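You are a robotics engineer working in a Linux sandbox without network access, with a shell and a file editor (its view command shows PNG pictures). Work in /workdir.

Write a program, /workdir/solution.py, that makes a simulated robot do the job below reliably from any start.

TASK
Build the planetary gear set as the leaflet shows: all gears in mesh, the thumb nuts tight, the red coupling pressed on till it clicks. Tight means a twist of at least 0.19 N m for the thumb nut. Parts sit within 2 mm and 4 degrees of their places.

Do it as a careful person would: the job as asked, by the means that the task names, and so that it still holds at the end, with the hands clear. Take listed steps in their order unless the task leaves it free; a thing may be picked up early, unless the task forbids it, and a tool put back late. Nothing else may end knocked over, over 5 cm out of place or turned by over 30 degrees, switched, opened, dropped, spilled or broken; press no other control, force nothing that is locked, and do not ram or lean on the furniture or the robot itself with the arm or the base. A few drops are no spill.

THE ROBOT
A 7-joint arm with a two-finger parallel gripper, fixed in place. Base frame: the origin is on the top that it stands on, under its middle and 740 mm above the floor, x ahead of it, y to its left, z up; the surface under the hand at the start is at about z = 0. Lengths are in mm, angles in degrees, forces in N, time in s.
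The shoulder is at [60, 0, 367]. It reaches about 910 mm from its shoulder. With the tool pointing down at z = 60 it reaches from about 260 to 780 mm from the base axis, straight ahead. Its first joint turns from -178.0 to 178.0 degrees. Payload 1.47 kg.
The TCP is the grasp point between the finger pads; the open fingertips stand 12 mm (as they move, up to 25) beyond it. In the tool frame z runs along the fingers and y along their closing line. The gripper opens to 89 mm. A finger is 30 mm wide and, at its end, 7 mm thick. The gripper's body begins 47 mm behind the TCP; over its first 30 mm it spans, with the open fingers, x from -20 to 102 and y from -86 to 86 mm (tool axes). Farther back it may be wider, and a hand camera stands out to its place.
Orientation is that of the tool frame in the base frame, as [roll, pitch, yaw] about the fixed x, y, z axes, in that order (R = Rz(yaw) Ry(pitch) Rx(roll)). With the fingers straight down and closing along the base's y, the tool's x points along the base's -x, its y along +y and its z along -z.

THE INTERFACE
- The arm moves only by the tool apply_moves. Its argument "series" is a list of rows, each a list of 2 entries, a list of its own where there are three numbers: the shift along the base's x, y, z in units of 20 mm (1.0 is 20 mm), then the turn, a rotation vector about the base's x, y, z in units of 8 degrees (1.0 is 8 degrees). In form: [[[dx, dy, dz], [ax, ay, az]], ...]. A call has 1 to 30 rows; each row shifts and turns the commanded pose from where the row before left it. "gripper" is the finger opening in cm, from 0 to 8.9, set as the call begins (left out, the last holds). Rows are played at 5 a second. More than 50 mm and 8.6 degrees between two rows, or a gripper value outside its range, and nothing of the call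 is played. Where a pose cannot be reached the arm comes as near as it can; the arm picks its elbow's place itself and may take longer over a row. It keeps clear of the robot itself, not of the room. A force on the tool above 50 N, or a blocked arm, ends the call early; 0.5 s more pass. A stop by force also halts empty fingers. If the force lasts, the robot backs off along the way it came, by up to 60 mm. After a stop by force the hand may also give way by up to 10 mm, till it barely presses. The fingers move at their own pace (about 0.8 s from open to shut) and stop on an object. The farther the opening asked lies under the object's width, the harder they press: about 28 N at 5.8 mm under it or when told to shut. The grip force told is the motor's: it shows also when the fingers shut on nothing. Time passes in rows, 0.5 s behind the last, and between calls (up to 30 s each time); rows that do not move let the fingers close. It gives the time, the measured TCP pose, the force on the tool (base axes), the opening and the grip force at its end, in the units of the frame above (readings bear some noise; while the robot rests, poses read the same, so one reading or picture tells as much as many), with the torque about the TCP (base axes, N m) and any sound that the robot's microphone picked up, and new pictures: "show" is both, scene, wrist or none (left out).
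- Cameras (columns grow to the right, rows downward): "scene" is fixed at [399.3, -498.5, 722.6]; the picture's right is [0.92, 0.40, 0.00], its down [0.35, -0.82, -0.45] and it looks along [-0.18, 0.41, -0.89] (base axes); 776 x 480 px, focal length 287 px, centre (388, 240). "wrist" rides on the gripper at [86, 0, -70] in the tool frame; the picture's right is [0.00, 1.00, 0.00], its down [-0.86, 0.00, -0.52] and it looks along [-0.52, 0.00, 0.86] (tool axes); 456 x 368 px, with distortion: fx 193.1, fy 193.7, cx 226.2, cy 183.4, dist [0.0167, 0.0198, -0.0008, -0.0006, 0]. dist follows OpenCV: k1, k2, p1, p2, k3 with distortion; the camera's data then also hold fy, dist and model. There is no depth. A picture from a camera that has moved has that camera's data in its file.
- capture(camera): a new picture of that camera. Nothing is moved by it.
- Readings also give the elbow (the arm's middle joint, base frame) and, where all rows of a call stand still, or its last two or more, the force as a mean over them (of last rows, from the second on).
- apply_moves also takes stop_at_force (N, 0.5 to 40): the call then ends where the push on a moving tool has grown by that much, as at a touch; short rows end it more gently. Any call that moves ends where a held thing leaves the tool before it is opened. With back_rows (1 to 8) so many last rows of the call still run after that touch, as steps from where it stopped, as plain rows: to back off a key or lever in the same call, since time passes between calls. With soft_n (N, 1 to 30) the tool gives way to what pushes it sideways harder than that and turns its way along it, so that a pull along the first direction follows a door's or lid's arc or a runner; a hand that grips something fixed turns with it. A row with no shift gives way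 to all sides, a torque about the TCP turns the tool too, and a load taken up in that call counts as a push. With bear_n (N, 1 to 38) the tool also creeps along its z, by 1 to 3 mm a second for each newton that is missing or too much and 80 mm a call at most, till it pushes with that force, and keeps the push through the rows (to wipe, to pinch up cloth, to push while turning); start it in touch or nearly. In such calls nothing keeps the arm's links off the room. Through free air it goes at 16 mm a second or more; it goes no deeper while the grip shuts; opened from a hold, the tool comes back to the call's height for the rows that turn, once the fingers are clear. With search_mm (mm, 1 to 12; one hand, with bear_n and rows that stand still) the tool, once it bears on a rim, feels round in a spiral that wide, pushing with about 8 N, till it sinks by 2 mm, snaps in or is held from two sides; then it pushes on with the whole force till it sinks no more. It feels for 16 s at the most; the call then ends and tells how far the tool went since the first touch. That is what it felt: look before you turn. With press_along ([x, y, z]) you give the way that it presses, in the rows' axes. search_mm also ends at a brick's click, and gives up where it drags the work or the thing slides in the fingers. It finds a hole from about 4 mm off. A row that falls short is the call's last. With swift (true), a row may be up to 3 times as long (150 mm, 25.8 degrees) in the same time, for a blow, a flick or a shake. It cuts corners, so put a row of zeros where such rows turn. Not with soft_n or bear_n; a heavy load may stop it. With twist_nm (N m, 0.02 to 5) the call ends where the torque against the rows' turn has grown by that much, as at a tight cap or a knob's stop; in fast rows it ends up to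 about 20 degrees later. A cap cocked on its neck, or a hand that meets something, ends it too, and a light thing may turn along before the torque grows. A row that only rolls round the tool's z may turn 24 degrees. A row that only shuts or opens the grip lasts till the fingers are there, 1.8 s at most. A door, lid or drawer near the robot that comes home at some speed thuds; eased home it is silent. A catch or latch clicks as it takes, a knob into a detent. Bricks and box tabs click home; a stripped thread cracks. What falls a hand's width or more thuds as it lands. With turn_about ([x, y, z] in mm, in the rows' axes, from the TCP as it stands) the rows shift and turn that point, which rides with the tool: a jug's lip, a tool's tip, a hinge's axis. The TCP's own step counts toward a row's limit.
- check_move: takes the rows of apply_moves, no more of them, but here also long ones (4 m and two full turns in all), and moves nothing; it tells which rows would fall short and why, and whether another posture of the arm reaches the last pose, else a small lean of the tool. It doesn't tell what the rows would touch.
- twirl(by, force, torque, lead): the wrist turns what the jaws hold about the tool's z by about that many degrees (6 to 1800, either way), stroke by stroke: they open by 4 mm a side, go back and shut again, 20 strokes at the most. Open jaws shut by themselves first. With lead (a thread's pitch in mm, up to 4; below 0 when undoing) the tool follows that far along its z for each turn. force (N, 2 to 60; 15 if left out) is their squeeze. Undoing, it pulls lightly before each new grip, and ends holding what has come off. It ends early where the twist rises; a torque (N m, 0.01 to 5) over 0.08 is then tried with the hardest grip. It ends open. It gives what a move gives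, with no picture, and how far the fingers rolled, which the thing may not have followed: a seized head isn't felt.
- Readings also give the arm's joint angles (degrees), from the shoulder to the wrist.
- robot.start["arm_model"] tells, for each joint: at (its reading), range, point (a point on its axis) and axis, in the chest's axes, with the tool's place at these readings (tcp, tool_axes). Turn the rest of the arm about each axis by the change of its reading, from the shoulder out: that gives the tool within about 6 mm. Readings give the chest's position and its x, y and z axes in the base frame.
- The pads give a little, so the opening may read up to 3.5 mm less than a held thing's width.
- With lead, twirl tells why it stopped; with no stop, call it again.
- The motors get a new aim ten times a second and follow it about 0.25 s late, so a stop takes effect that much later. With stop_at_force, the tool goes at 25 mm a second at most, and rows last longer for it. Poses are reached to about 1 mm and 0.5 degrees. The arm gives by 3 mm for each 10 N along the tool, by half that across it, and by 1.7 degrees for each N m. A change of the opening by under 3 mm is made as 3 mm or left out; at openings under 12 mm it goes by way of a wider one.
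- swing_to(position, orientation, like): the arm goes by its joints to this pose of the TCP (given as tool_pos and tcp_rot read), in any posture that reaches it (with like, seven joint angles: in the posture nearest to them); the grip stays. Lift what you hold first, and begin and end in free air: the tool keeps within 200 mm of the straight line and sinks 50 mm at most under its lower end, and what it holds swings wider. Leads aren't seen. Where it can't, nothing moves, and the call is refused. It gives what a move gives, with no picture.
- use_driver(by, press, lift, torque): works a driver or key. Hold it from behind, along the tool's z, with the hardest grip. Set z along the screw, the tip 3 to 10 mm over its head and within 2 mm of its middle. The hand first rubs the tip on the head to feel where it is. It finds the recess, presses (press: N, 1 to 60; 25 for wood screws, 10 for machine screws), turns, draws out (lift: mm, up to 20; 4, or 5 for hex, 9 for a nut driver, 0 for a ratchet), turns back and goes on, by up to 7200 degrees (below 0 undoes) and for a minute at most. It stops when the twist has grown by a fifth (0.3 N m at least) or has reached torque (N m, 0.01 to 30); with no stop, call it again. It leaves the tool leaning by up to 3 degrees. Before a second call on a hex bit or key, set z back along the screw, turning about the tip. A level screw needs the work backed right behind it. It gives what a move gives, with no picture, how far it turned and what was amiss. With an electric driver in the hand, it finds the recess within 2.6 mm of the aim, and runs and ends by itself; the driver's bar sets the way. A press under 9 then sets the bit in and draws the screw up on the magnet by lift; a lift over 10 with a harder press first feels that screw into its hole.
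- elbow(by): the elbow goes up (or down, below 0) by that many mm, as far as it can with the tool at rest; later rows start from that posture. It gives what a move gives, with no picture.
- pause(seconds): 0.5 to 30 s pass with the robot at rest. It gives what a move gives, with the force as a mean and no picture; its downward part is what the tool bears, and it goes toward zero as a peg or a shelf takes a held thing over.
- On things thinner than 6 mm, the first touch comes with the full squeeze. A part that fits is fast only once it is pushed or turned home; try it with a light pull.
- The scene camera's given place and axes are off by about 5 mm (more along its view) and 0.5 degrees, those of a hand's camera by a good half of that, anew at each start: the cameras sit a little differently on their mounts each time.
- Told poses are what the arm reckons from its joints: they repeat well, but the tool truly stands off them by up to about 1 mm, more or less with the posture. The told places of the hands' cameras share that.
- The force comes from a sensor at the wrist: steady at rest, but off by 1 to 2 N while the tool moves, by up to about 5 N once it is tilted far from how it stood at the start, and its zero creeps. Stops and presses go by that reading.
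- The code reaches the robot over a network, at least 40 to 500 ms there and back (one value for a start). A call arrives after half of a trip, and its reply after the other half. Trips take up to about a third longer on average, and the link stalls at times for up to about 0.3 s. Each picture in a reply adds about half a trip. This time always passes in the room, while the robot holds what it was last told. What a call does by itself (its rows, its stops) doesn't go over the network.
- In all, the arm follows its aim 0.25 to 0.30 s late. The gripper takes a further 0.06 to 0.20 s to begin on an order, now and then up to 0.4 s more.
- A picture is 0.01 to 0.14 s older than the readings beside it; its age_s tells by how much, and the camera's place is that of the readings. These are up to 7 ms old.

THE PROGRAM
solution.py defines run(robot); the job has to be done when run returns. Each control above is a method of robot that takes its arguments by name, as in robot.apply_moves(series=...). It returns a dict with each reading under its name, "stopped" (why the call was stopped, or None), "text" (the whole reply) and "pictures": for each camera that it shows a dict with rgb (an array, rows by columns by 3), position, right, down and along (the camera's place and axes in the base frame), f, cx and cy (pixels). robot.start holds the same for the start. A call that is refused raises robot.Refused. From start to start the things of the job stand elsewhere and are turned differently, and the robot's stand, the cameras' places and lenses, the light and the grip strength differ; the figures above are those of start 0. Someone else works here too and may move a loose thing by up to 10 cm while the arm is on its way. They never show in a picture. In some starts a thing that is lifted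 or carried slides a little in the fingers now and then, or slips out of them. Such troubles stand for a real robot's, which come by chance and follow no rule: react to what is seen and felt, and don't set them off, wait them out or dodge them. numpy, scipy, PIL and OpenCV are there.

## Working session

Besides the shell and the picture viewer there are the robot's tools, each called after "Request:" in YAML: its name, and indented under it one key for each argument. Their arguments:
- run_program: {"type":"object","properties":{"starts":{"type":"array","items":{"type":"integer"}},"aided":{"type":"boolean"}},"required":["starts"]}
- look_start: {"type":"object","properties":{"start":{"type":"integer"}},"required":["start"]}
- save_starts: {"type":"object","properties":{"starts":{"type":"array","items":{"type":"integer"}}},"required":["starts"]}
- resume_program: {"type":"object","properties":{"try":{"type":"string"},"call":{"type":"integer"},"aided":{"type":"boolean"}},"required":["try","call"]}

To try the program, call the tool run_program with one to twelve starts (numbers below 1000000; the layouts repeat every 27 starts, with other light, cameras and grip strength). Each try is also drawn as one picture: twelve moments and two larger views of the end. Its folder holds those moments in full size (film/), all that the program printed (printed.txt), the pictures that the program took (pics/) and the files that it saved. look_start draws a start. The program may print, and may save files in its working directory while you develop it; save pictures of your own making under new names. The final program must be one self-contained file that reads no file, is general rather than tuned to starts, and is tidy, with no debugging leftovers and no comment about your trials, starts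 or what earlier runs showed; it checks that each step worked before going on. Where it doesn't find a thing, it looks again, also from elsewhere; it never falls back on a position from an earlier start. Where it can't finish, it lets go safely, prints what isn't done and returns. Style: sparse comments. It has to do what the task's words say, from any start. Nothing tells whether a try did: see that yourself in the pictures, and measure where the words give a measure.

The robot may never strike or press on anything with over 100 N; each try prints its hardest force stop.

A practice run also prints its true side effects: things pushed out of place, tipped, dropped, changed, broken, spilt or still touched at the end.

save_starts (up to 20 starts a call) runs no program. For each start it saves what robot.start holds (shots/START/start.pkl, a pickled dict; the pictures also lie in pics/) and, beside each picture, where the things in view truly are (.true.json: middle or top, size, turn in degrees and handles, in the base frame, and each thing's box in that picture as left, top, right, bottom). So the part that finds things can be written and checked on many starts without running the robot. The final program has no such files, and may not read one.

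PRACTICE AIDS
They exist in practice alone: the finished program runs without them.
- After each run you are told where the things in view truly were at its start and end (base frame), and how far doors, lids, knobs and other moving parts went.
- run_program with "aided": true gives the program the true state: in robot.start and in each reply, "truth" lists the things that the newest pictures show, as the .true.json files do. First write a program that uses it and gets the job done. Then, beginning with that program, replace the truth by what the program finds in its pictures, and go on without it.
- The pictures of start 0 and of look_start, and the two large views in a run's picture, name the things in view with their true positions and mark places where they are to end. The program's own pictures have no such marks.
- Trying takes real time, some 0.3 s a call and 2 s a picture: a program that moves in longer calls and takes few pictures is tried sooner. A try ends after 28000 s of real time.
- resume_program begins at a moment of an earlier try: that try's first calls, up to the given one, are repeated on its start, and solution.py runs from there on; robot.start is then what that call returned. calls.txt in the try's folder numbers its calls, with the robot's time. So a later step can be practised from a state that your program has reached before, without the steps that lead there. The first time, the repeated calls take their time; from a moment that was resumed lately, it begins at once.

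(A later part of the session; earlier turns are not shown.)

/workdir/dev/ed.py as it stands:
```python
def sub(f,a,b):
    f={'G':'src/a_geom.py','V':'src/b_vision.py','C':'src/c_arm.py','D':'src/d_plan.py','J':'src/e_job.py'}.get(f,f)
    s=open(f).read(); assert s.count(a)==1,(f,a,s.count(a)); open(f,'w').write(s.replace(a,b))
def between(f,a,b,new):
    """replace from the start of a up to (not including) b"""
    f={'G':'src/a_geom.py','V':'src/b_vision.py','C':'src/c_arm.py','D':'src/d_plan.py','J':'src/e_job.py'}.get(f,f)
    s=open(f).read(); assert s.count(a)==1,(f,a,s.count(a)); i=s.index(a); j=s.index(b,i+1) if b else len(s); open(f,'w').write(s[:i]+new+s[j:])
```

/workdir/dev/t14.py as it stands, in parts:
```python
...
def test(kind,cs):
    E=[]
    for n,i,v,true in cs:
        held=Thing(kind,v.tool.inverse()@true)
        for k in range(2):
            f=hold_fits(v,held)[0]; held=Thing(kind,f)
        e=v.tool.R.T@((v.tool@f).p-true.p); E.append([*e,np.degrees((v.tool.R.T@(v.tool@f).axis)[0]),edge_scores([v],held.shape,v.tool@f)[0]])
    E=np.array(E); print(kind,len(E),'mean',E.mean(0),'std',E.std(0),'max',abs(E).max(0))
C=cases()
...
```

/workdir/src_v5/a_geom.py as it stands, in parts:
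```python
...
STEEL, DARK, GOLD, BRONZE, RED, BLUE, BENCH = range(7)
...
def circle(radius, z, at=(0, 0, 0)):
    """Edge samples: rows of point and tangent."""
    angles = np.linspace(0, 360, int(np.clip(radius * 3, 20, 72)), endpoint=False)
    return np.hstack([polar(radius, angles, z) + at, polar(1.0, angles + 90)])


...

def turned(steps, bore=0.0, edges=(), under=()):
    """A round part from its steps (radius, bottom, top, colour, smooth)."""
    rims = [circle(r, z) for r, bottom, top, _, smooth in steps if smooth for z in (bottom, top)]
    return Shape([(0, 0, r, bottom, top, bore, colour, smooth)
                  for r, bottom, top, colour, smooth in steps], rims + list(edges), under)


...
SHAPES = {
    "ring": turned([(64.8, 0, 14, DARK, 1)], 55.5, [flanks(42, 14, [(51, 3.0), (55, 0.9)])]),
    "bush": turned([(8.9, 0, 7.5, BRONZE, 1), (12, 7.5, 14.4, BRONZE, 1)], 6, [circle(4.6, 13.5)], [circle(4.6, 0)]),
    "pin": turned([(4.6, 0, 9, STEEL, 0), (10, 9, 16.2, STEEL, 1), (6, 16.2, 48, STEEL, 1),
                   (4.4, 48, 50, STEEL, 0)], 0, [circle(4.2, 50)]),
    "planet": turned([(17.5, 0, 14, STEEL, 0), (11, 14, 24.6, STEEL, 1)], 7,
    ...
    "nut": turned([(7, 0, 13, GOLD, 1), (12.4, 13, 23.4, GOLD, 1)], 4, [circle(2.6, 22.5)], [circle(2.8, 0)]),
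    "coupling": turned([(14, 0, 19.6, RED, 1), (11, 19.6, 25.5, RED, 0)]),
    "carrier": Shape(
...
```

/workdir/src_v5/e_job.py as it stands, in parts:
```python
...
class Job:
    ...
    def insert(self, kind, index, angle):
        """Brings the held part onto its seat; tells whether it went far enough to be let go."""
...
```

```bash
cd /workdir && python3 - <<'E'
import sys; sys.path.insert(0,'dev')
from ed import *
sub('G','''def turned(steps, bore=0.0, edges=(), under=()):
    """A round part from its steps (radius, bottom, top, colour, smooth)."""
    rims = [circle(r, z) for r, bottom, top, _, smooth in steps if smooth for z in (bottom, top)]''','''def turned(steps, bore=0.0, edges=(), under=(), bevel=0.0):
    """A round part from its steps (radius, bottom, top, colour, smooth); its foot may have a bevel."""
    rims = [circle(r, max(z, bevel)) for r, bottom, top, _, smooth in steps if smooth for z in (bottom, top)]''')
sub('G','turned([(14, 0, 19.6, RED, 1), (11, 19.6, 25.5, RED, 0)]),','turned([(14, 0, 19.8, RED, 1), (7, 19.8, 25.5, RED, 0)], bevel=1),')
E
cat > /tmp/a.py <<'E'
__name__='x'; exec(open('dev/t14.py').read())
test('coupling',C['coupling'])
for b in (0,0.6,1.2):
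    SHAPES['nut']=turned([(7, 0, 13, GOLD, 1), (12.4, 13, 23.4, GOLD, 1)], 4, [circle(2.6, 22.5)], [circle(2.8, 0)],b); test('nut',C['nut'][::2])
    SHAPES['bush']=turned([(8.9, 0, 7.5, BRONZE, 1), (12, 7.5, 14.4, BRONZE, 1)], 6, [circle(4.6, 13.5)], [circle(4.6, 0)],b); test('bush',C['bush'])
for lo in (13.5,14):
    SHAPES['nut']=turned([(7, 0, lo, GOLD, 1), (12.4, lo, 23.4, GOLD, 1)], 4, [circle(2.6, 22.5)], [circle(2.8, 0)]); test('nut',C['nut'][::2])
    SHAPES['bush']=turned([(8.9, 0, lo-5.5, BRONZE, 1), (12, lo-5.5, 14.4, BRONZE, 1)], 6, [circle(4.6, 13.5)], [circle(4.6, 0)]); test('bush',C['bush'])
E
python3 /tmp/a.py; grep -h "INSERT" runs/018*/notes.txt | awk '{c[$4" "$6]++} END{for(k in c)print k,c[k]}' | sort; grep -c "bear_n" runs/018*/notes.txt; grep -h -A3 "bear_n" runs/018*/notes.txt | grep INSERT | grep -v coupling | cut -c1-90
```

```text
coupling 17 mean [-0.51  0.04  0.09  1.94  0.65] std [0.38 0.43 0.17 8.06 0.05] max [ 1.08  0.87  0.42 20.61  0.78]
nut 32 mean [-0.56 -0.   -0.38 -1.83  0.66] std [0.46 0.46 0.28 5.58 0.05] max [ 1.71  0.94  1.   20.47  0.77]
bush 22 mean [-0.67 -0.01 -0.23  1.88  0.67] std [0.49 0.47 0.2  0.45 0.04] max [1.54 0.87 0.71 2.62 0.75]
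nut 32 mean [-0.35  0.01 -0.44 -2.14  0.66] std [0.45 0.45 0.28 5.56 0.05] max [ 1.33  0.9   1.03 20.82  0.76]
bush 22 mean [-0.48 -0.02 -0.29  1.5   0.68] std [0.51 0.47 0.2  0.44 0.04] max [1.39 0.91 0.79 2.3  0.76]
nut 32 mean [-0.35  0.03 -0.41 -2.16  0.65] std [0.48 0.45 0.27 5.75 0.06] max [ 1.23  0.92  0.99 22.82  0.76]
bush 22 mean [-0.31 -0.02 -0.33  1.15  0.68] std [0.5  0.45 0.2  0.43 0.04] max [1.23 0.93 0.83 2.17 0.76]
nut 32 mean [-0.51  0.   -0.4  -1.69  0.67] std [0.47 0.46 0.26 5.36 0.05] max [ 1.65  0.98  0.95 19.91  0.77]
bush 22 mean [-0.62 -0.01 -0.25  1.82  0.67] std [0.48 0.49 0.19 0.46 0.04] max [1.52 0.93 0.69 2.67 0.75]
nut 32 mean [-0.44  0.   -0.43 -1.56  0.66] std [0.48 0.47 0.23 5.19 0.05] max [ 1.63  0.95  0.96 18.93  0.75]
bush 22 mean [-0.6  -0.   -0.25  1.8   0.66] std [0.49 0.48 0.19 0.46 0.03] max [1.56 0.9  0.68 2.59 0.74]
bush True 12
coupling False 6
coupling True 14
cover True 11
nut True 33
pin True 36
planet True 35
ring True 11
sun True 11
runs/018_start0/notes.txt:1
runs/018_start1/notes.txt:7
runs/018_start10/notes.txt:2
runs/018_start13/notes.txt:6
runs/018_start14/notes.txt:3
runs/018_start16/notes.txt:3
runs/018_start2/notes.txt:4
runs/018_start20/notes.txt:1
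runs/018_start22/notes.txt:11
runs/018_start23/notes.txt:1
runs/018_start25/notes.txt:4
runs/018_start7/notes.txt:2
64 t152 INSERT bush 0 True foot [0.46 0.2  6.31] q [ 14.  34. -10. 128.  22.  18. -50.]
85 t202 INSERT pin 0 True foot [ 0.84 -0.54  3.06] q [ 20.  33. -19. 125.  24.  24. -27.]
125 t273 INSERT pin 2 True foot [0.02 1.31 4.17] q [ -10.   28.   19.  134.   87.    2. -1
247 t495 INSERT nut 0 True foot [ 0.96  0.49 59.31] q [ 24.  25. -22. 132.  19.  27. -41.]
360 t707 INSERT nut 1 True foot [ 0.57  0.38 58.27] q [ 25.  32. -24. 120.  25.  30.  -1.]
472 t932 INSERT nut 2 True foot [ 1.5   2.16 58.83] q [  1.  25.   4. 128.  12.  25. -90.]
91 t173 INSERT bush 0 True foot [-0.57  0.07  6.92] q [ 45.  34.  -1. 127.   1.  18.  32.]
90 t176 INSERT bush 0 True foot [-1.97 -5.45  6.94] q [ 14.  28.  -1. 140.  -2.  11.  34.]
111 t219 INSERT pin 0 True foot [-3.9  -0.21  4.68] q [ 10.  24.   6. 139.  -8.  16.  12.]
131 t262 INSERT pin 1 True foot [-0.4   1.1   3.52] q [  7.  21.   2. 145.  -6.  12.   8.]
181 t345 INSERT pin 2 True foot [-5.42 -0.06  4.58] q [ -2.  27.  10. 134. -15.  18.  11.]
94 t217 INSERT bush 0 True foot [ 0.18 -0.86  6.51] q [ -1.  25.  -2. 145.   8.   7. -17.]
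117 t268 INSERT pin 0 True foot [ 0.98 -2.03  3.37] q [  5.  26.  -7. 136.   9.  17.  17.]
797 t1510 INSERT nut 1 True foot [ 0.84 -1.09 59.38] q [ -0.  22.   3. 131. -10.  36. -22.
289 t521 INSERT nut 0 True foot [ 0.01  0.72 59.88] q [-14.  26.  28. 132. -26.  26.  84.]
501 t904 INSERT nut 2 True foot [-0.25  0.96 59.47] q [-14.  31.  25. 121. -24.  32.  18.]
84 t174 INSERT bush 0 True foot [0.69 0.04 6.58] q [-21.  33.  13. 130. -21.  17.  -5.]
107 t220 INSERT pin 0 True foot [-4.03 -0.04  5.16] q [-24.  31.  13. 127. -16.  24.   9.]
402 t662 INSERT nut 1 True foot [ 0.35 -0.22 59.22] q [  2.  29. -10. 122.  10.  30.  20.]
68 t160 INSERT bush 0 True foot [0.93 1.18 6.32] q [ 10.  28.  -3. 139.  17.  10. -38.]
96 t187 INSERT bush 0 True foot [ 0.05 -1.01  6.36] q [ -1.  33.  -1. 128.   2.  15.  -4.]
121 t232 INSERT pin 0 True foot [-1.93 -3.02  5.14] q [  9.  35. -10. 121.   4.  20.  32.]
215 t389 INSERT pin 2 True foot [-1.01 -1.46  4.4 ] q [ 32.  35. -32. 130.  43.  19.  -1.]
337 t596 INSERT nut 0 True foot [-0.24 -0.09 58.37] q [ 36.  40. -43. 117.  42.  39.  18.]
451 t801 INSERT nut 1 True foot [ 0.83 -0.99 58.7 ] q [ -5.  30.   6. 120.  -6.  30. -40.]
137 t261 INSERT pin 1 True foot [-1.38  1.91  6.25] q [  6.  27.   4. 137. -12.   8.   8.]
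160 t298 INSERT pin 2 True foot [-1.19  2.48  6.24] q [ 10.  30.   6. 131. -16.  12.  11.]
516 t898 INSERT nut 2 True foot [-0.47  1.34 59.14] q [ 16.  28.  -2. 124.   1.  28.  15.]
82 t167 INSERT bush 0 True foot [1.68 4.27 6.44] q [  7.  31.  -9. 133.  11.  15.  51.]
```

```bash
cd /workdir && for s in 1 7 13 2 25; do echo == $s; grep -h -B1 -A3 "bear_n" runs/018_start$s/notes.txt | grep -E "feel left|call apply|INSERT|STOP" | sed -E "s/call apply_moves \{[^}]*\}//; s/q \[.*//; s/the tool went since the first touch//; s/stopped in row 3: //; s/; the commanded pose is now the measured one//" | cut -d' ' -f1,3- | cut -c1-150 | grep -v "left -\?0\." | head -24; done
```

```text
== 1
62  feel left 12.35 side [0.44 0.23] F [0.  0.1 0.1] True
63    [530.2  14.5  39.7] | it sank and bears again, or is held from two sides | [': [-2.6, -0.7, -7.2]', 'stopped in row 3: it sank and bears again, 
64 INSERT bush 0 True foot [0.46 0.2  6.31] 
83  feel left 13.05 side [-0.31  0.02] F [-0.1  0.  -0.7] True
84    [541.7 -11.1  60.3] | None | [': [-1.0, 1.0, -1.6]']
85 INSERT pin 0 True foot [ 0.84 -0.54  3.06] 
123  feel left 14.49 side [-1.42 -0.04] F [-0.8  0.3 -0.5] True
124    [508.8  35.6  67.4] | it sank and bears again, or is held from two sides | [': [0.1, -0.9, -9.1]', 'stopped in row 3: it sank and bears again, 
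125 INSERT pin 2 True foot [0.02 1.31 4.17] 
245  feel left 9.21 side [-0.28 -0.26] F [-0.2 -0.3  0. ] True
246    [511.1   0.4  93. ] | it sank and bears again, or is held from two sides | [': [-0.6, -0.2, -4.1]', 'stopped in row 3: it sank and bears again,
247 INSERT nut 0 True foot [ 0.96  0.49 59.31] 
358  feel left 9.34 side [ 0.01 -0.73] F [-0.4 -0.4 -0.3] True
359    [571.6   6.8  92.8] | it sank and bears again, or is held from two sides | [': [-2.6, 0.0, -4.7]', 'stopped in row 3: it sank and bears again, 
360 INSERT nut 1 True foot [ 0.57  0.38 58.27] 
470  feel left 7.82 side [0.24 0.1 ] F [-0.7 -0.9 -0.8] True
471    [534.4  54.3  94.4] | None | [': [-1.1, -1.8, 0.0]']
472   STOP [533.8  53.5  94.5] [ 6.6 12.7  1.8] 
472 INSERT nut 2 True foot [ 1.5   2.16 58.83] 
574  feel left 8.5 side [-0.21  0.14] F [ 0.9 -0.7  0.7] True
575    [537.7  20.2 109.3] | None | [': [-2.3, -0.8, -4.4]']
576 INSERT coupling 0 True foot [ 1.05  0.18 74.32] 
582  feel left 10.6 side [0.02 0.54] F [ 0.  -0.2 -0.3] True
590   STOP [540.8  21.7 124.6] [-2.5  0.2 12.9] 
== 7
80  feel left 11.79 side [0.41 0.68] F [-0.1 -0.1 -0.4] True
81    [501.3 -30.5  39.9] | None | [': [0.0, -5.2, 0.0]']
82 INSERT bush 0 True foot [1.68 4.27 6.44] 
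662  feel left 8.95 side [-0.32 -0.35] F [-1.4 -0.2  2.3] True
663    [504.4 -39.  104.2] | None | [': [-1.3, 1.2, -4.6]']
664 INSERT coupling 0 True foot [ 0.98 -1.4  74.15] 
670  feel left 12.38 side [0.25 0.37] F [-0.4 -0.3  0.4] True
678   STOP [506.  -39.4 124.1] [-2.3 -0.2 13.4] 
== 13
88  feel left 11.6 side [-0.   -0.08] F [-0.6 -0.1  0. ] True
89    [464.7  92.2  39.9] | None | [': [-1.2, -5.8, -0.3]']
90 INSERT bush 0 True foot [-1.97 -5.45  6.94] 
109  feel left 13.58 side [-0.42  0.33] F [ 0.   0.1 -0.4] True
110    [464.6 121.5  62. ] | None | [': [-4.2, -1.1, -0.5]']
111 INSERT pin 0 True foot [-3.9  -0.21  4.68] 
129  feel left 14.4 side [-0.25  0.29] F [-0.1 -0.2 -0.5] True
130    [447.8  67.8  61.8] | None | [': [-1.2, 0.5, -1.7]']
131 INSERT pin 1 True foot [-0.4   1.1   3.52] 
179  feel left 13.54 side [-0.4   0.18] F [-0.4  0.  -0.3] True
180    [499.7  77.5  62.4] | None | [': [-6.2, -0.9, -0.7]']
181 INSERT pin 2 True foot [-5.42 -0.06  4.58] 
612  feel left 8.56 side [-0.   -0.03] F [-1.4  0.1  2.2] True
613    [474.3  90.6 102.2] | None | [': [0.4, 0.3, -5.1]']
614 INSERT coupling 0 False foot [ 0.37 -0.05 72.56] 
743  feel left 8.94 side [ 0.04 -0.17] F [-1.2  0.6  0.7] True
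744    [473.9  89.4 103.1] | None | [': [0.6, -0.8, -4.2]']
745   STOP [473.8  89.2 103.4] [-8.2 11.6  4.2] 
745 INSERT coupling 0 True foot [ 0.08 -0.83 73.34] 
753  feel left 13.65 side [-0.14  0.74] F [-0.3  0.2  0.4] True
== 2
82  feel left 11.78 side [0.01 0.07] F [-0.4  0.4  0. ] True
83    [518.9 -43.6  39.6] | it sank and bears again, or is held from two sides | [': [-0.6, 0.0, -6.0]', 'stopped in row 3: it sank and bears again, o
84 INSERT bush 0 True foot [0.69 0.04 6.58] 
105  feel left 7.52 side [0.89 0.16] F [ 1.6  0.3 -0.8] True
106    [525.6 -75.7  63.7] | None | [': [3.3, -2.2, -1.2]']
107 INSERT pin 0 True foot [-4.03 -0.04  5.16] 
400  feel left 8.93 side [-0.62 -0.54] F [-0.4  0.8 -0.6] True
401    [555.5 -65.4  93.6] | it sank and bears again, or is held from two sides | [': [-1.4, 0.6, -3.0]', 'stopped in row 3: it sank and bears again, 
402 INSERT nut 1 True foot [ 0.35 -0.22 59.22] 
650  feel left 8.21 side [-0.3   0.23] F [-1.7  1.2  0.9] True
651    [528.8 -41.4 102. ] | it sank and bears again, or is held from two sides | [': [-2.2, -0.3, -5.2]', 'stopped in row 3: it sank and bears again,
652 INSERT coupling 0 True foot [ 1.08  0.15 72.92] 
658  feel left 10.04 side [ 0.68 -0.33] F [ 0.5  0.4 -0.1] True
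665   STOP [531.9 -41.8 124.8] [-2.2  0.  13.1] 
== 25
135  feel left 16.09 side [0.21 0.04] F [-0.8 -0.2 -0.2] True
136    [508.4  93.1  62.8] | it sank and bears again, or is held from two sides | [': [-3.3, -0.9, -8.8]', 'stopped in row 3: it sank and bears again,
137 INSERT pin 1 True foot [-1.38  1.91  6.25] 
158  feel left 15.79 side [ 0.38 -0.44] F [-0.9  0.   0.1] True
159    [520.4 150.5  63.6] | it sank and bears again, or is held from two sides | [': [-3.9, -0.2, -8.4]', 'stopped in row 3: it sank and bears again,
160 INSERT pin 2 True foot [-1.19  2.48  6.24] 
514  feel left 8.75 side [-0.54  0.27] F [-2.1  0.4 -0.6] True
515    [538.  119.1  92.9] | it sank and bears again, or is held from two sides | [': [-0.8, -0.3, -3.4]', 'stopped in row 3: it sank and bears again,
516 INSERT nut 2 True foot [-0.47  1.34 59.14] 
656  feel left 9.71 side [ 0.96 -0.18] F [-0.7  1.2 -1.3] True
657    [505.3 127.  106. ] | None | [': [0.6, 0.8, -2.3]']
658 INSERT coupling 0 True foot [ 0.6  -0.47 74.69] 
666  feel left 12.68 side [-0.18 -0.52] F [-1.   1.3 -1.2] True
676   STOP [503.7 126.9 124.1] [-4.5  1.3 14.8] 
```

```bash
cd /workdir && ls && ls dev src && wc -l src/*.py
```

```text
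dev
pics
runs
shots
solution.py
src
src_v1
src_v2
src_v3
src_v4
src_v5
start0
dev:
P10.pkl
a.png
aid.py
b.png
base.py
build.sh
cam.py
drop.py
drops.pkl
dump.py
e1.py
e2.py
e3.py
e4.py
ed.py
h0.txt
he_007_start0.pkl
he_008_start10.pkl
head.py
inject.py
kin0.py
leaf0.py
leaf1.py
leaf2.py
leaf3.py
lint.py
m0.png
m1.txt
m12.png
m18.png
m2.txt
m24.png
m6.png
meas.py
mesh.py
mock.py
mock2.py
mont.py
moved.py
off.py
p0.png
p16.png
p24.png
p8.png
phys.py
plan.py
rec.py
replay.py
rests.py
ringh.py
ringt.py
sect.py
slips.py
surv.py
sv.py
t1.py
t10.py
t11.py
t12.py
t13.py
t14.py
t2.py
t3.py
t4.py
t5.py
t6.py
t7.py
t8.py
t9.py

src:
a_geom.py
b_vision.py
c_arm.py
d_plan.py
e_job.py
   304 src/a_geom.py
   508 src/b_vision.py
   147 src/c_arm.py
   470 src/d_plan.py
   658 src/e_job.py
  2087 total
```

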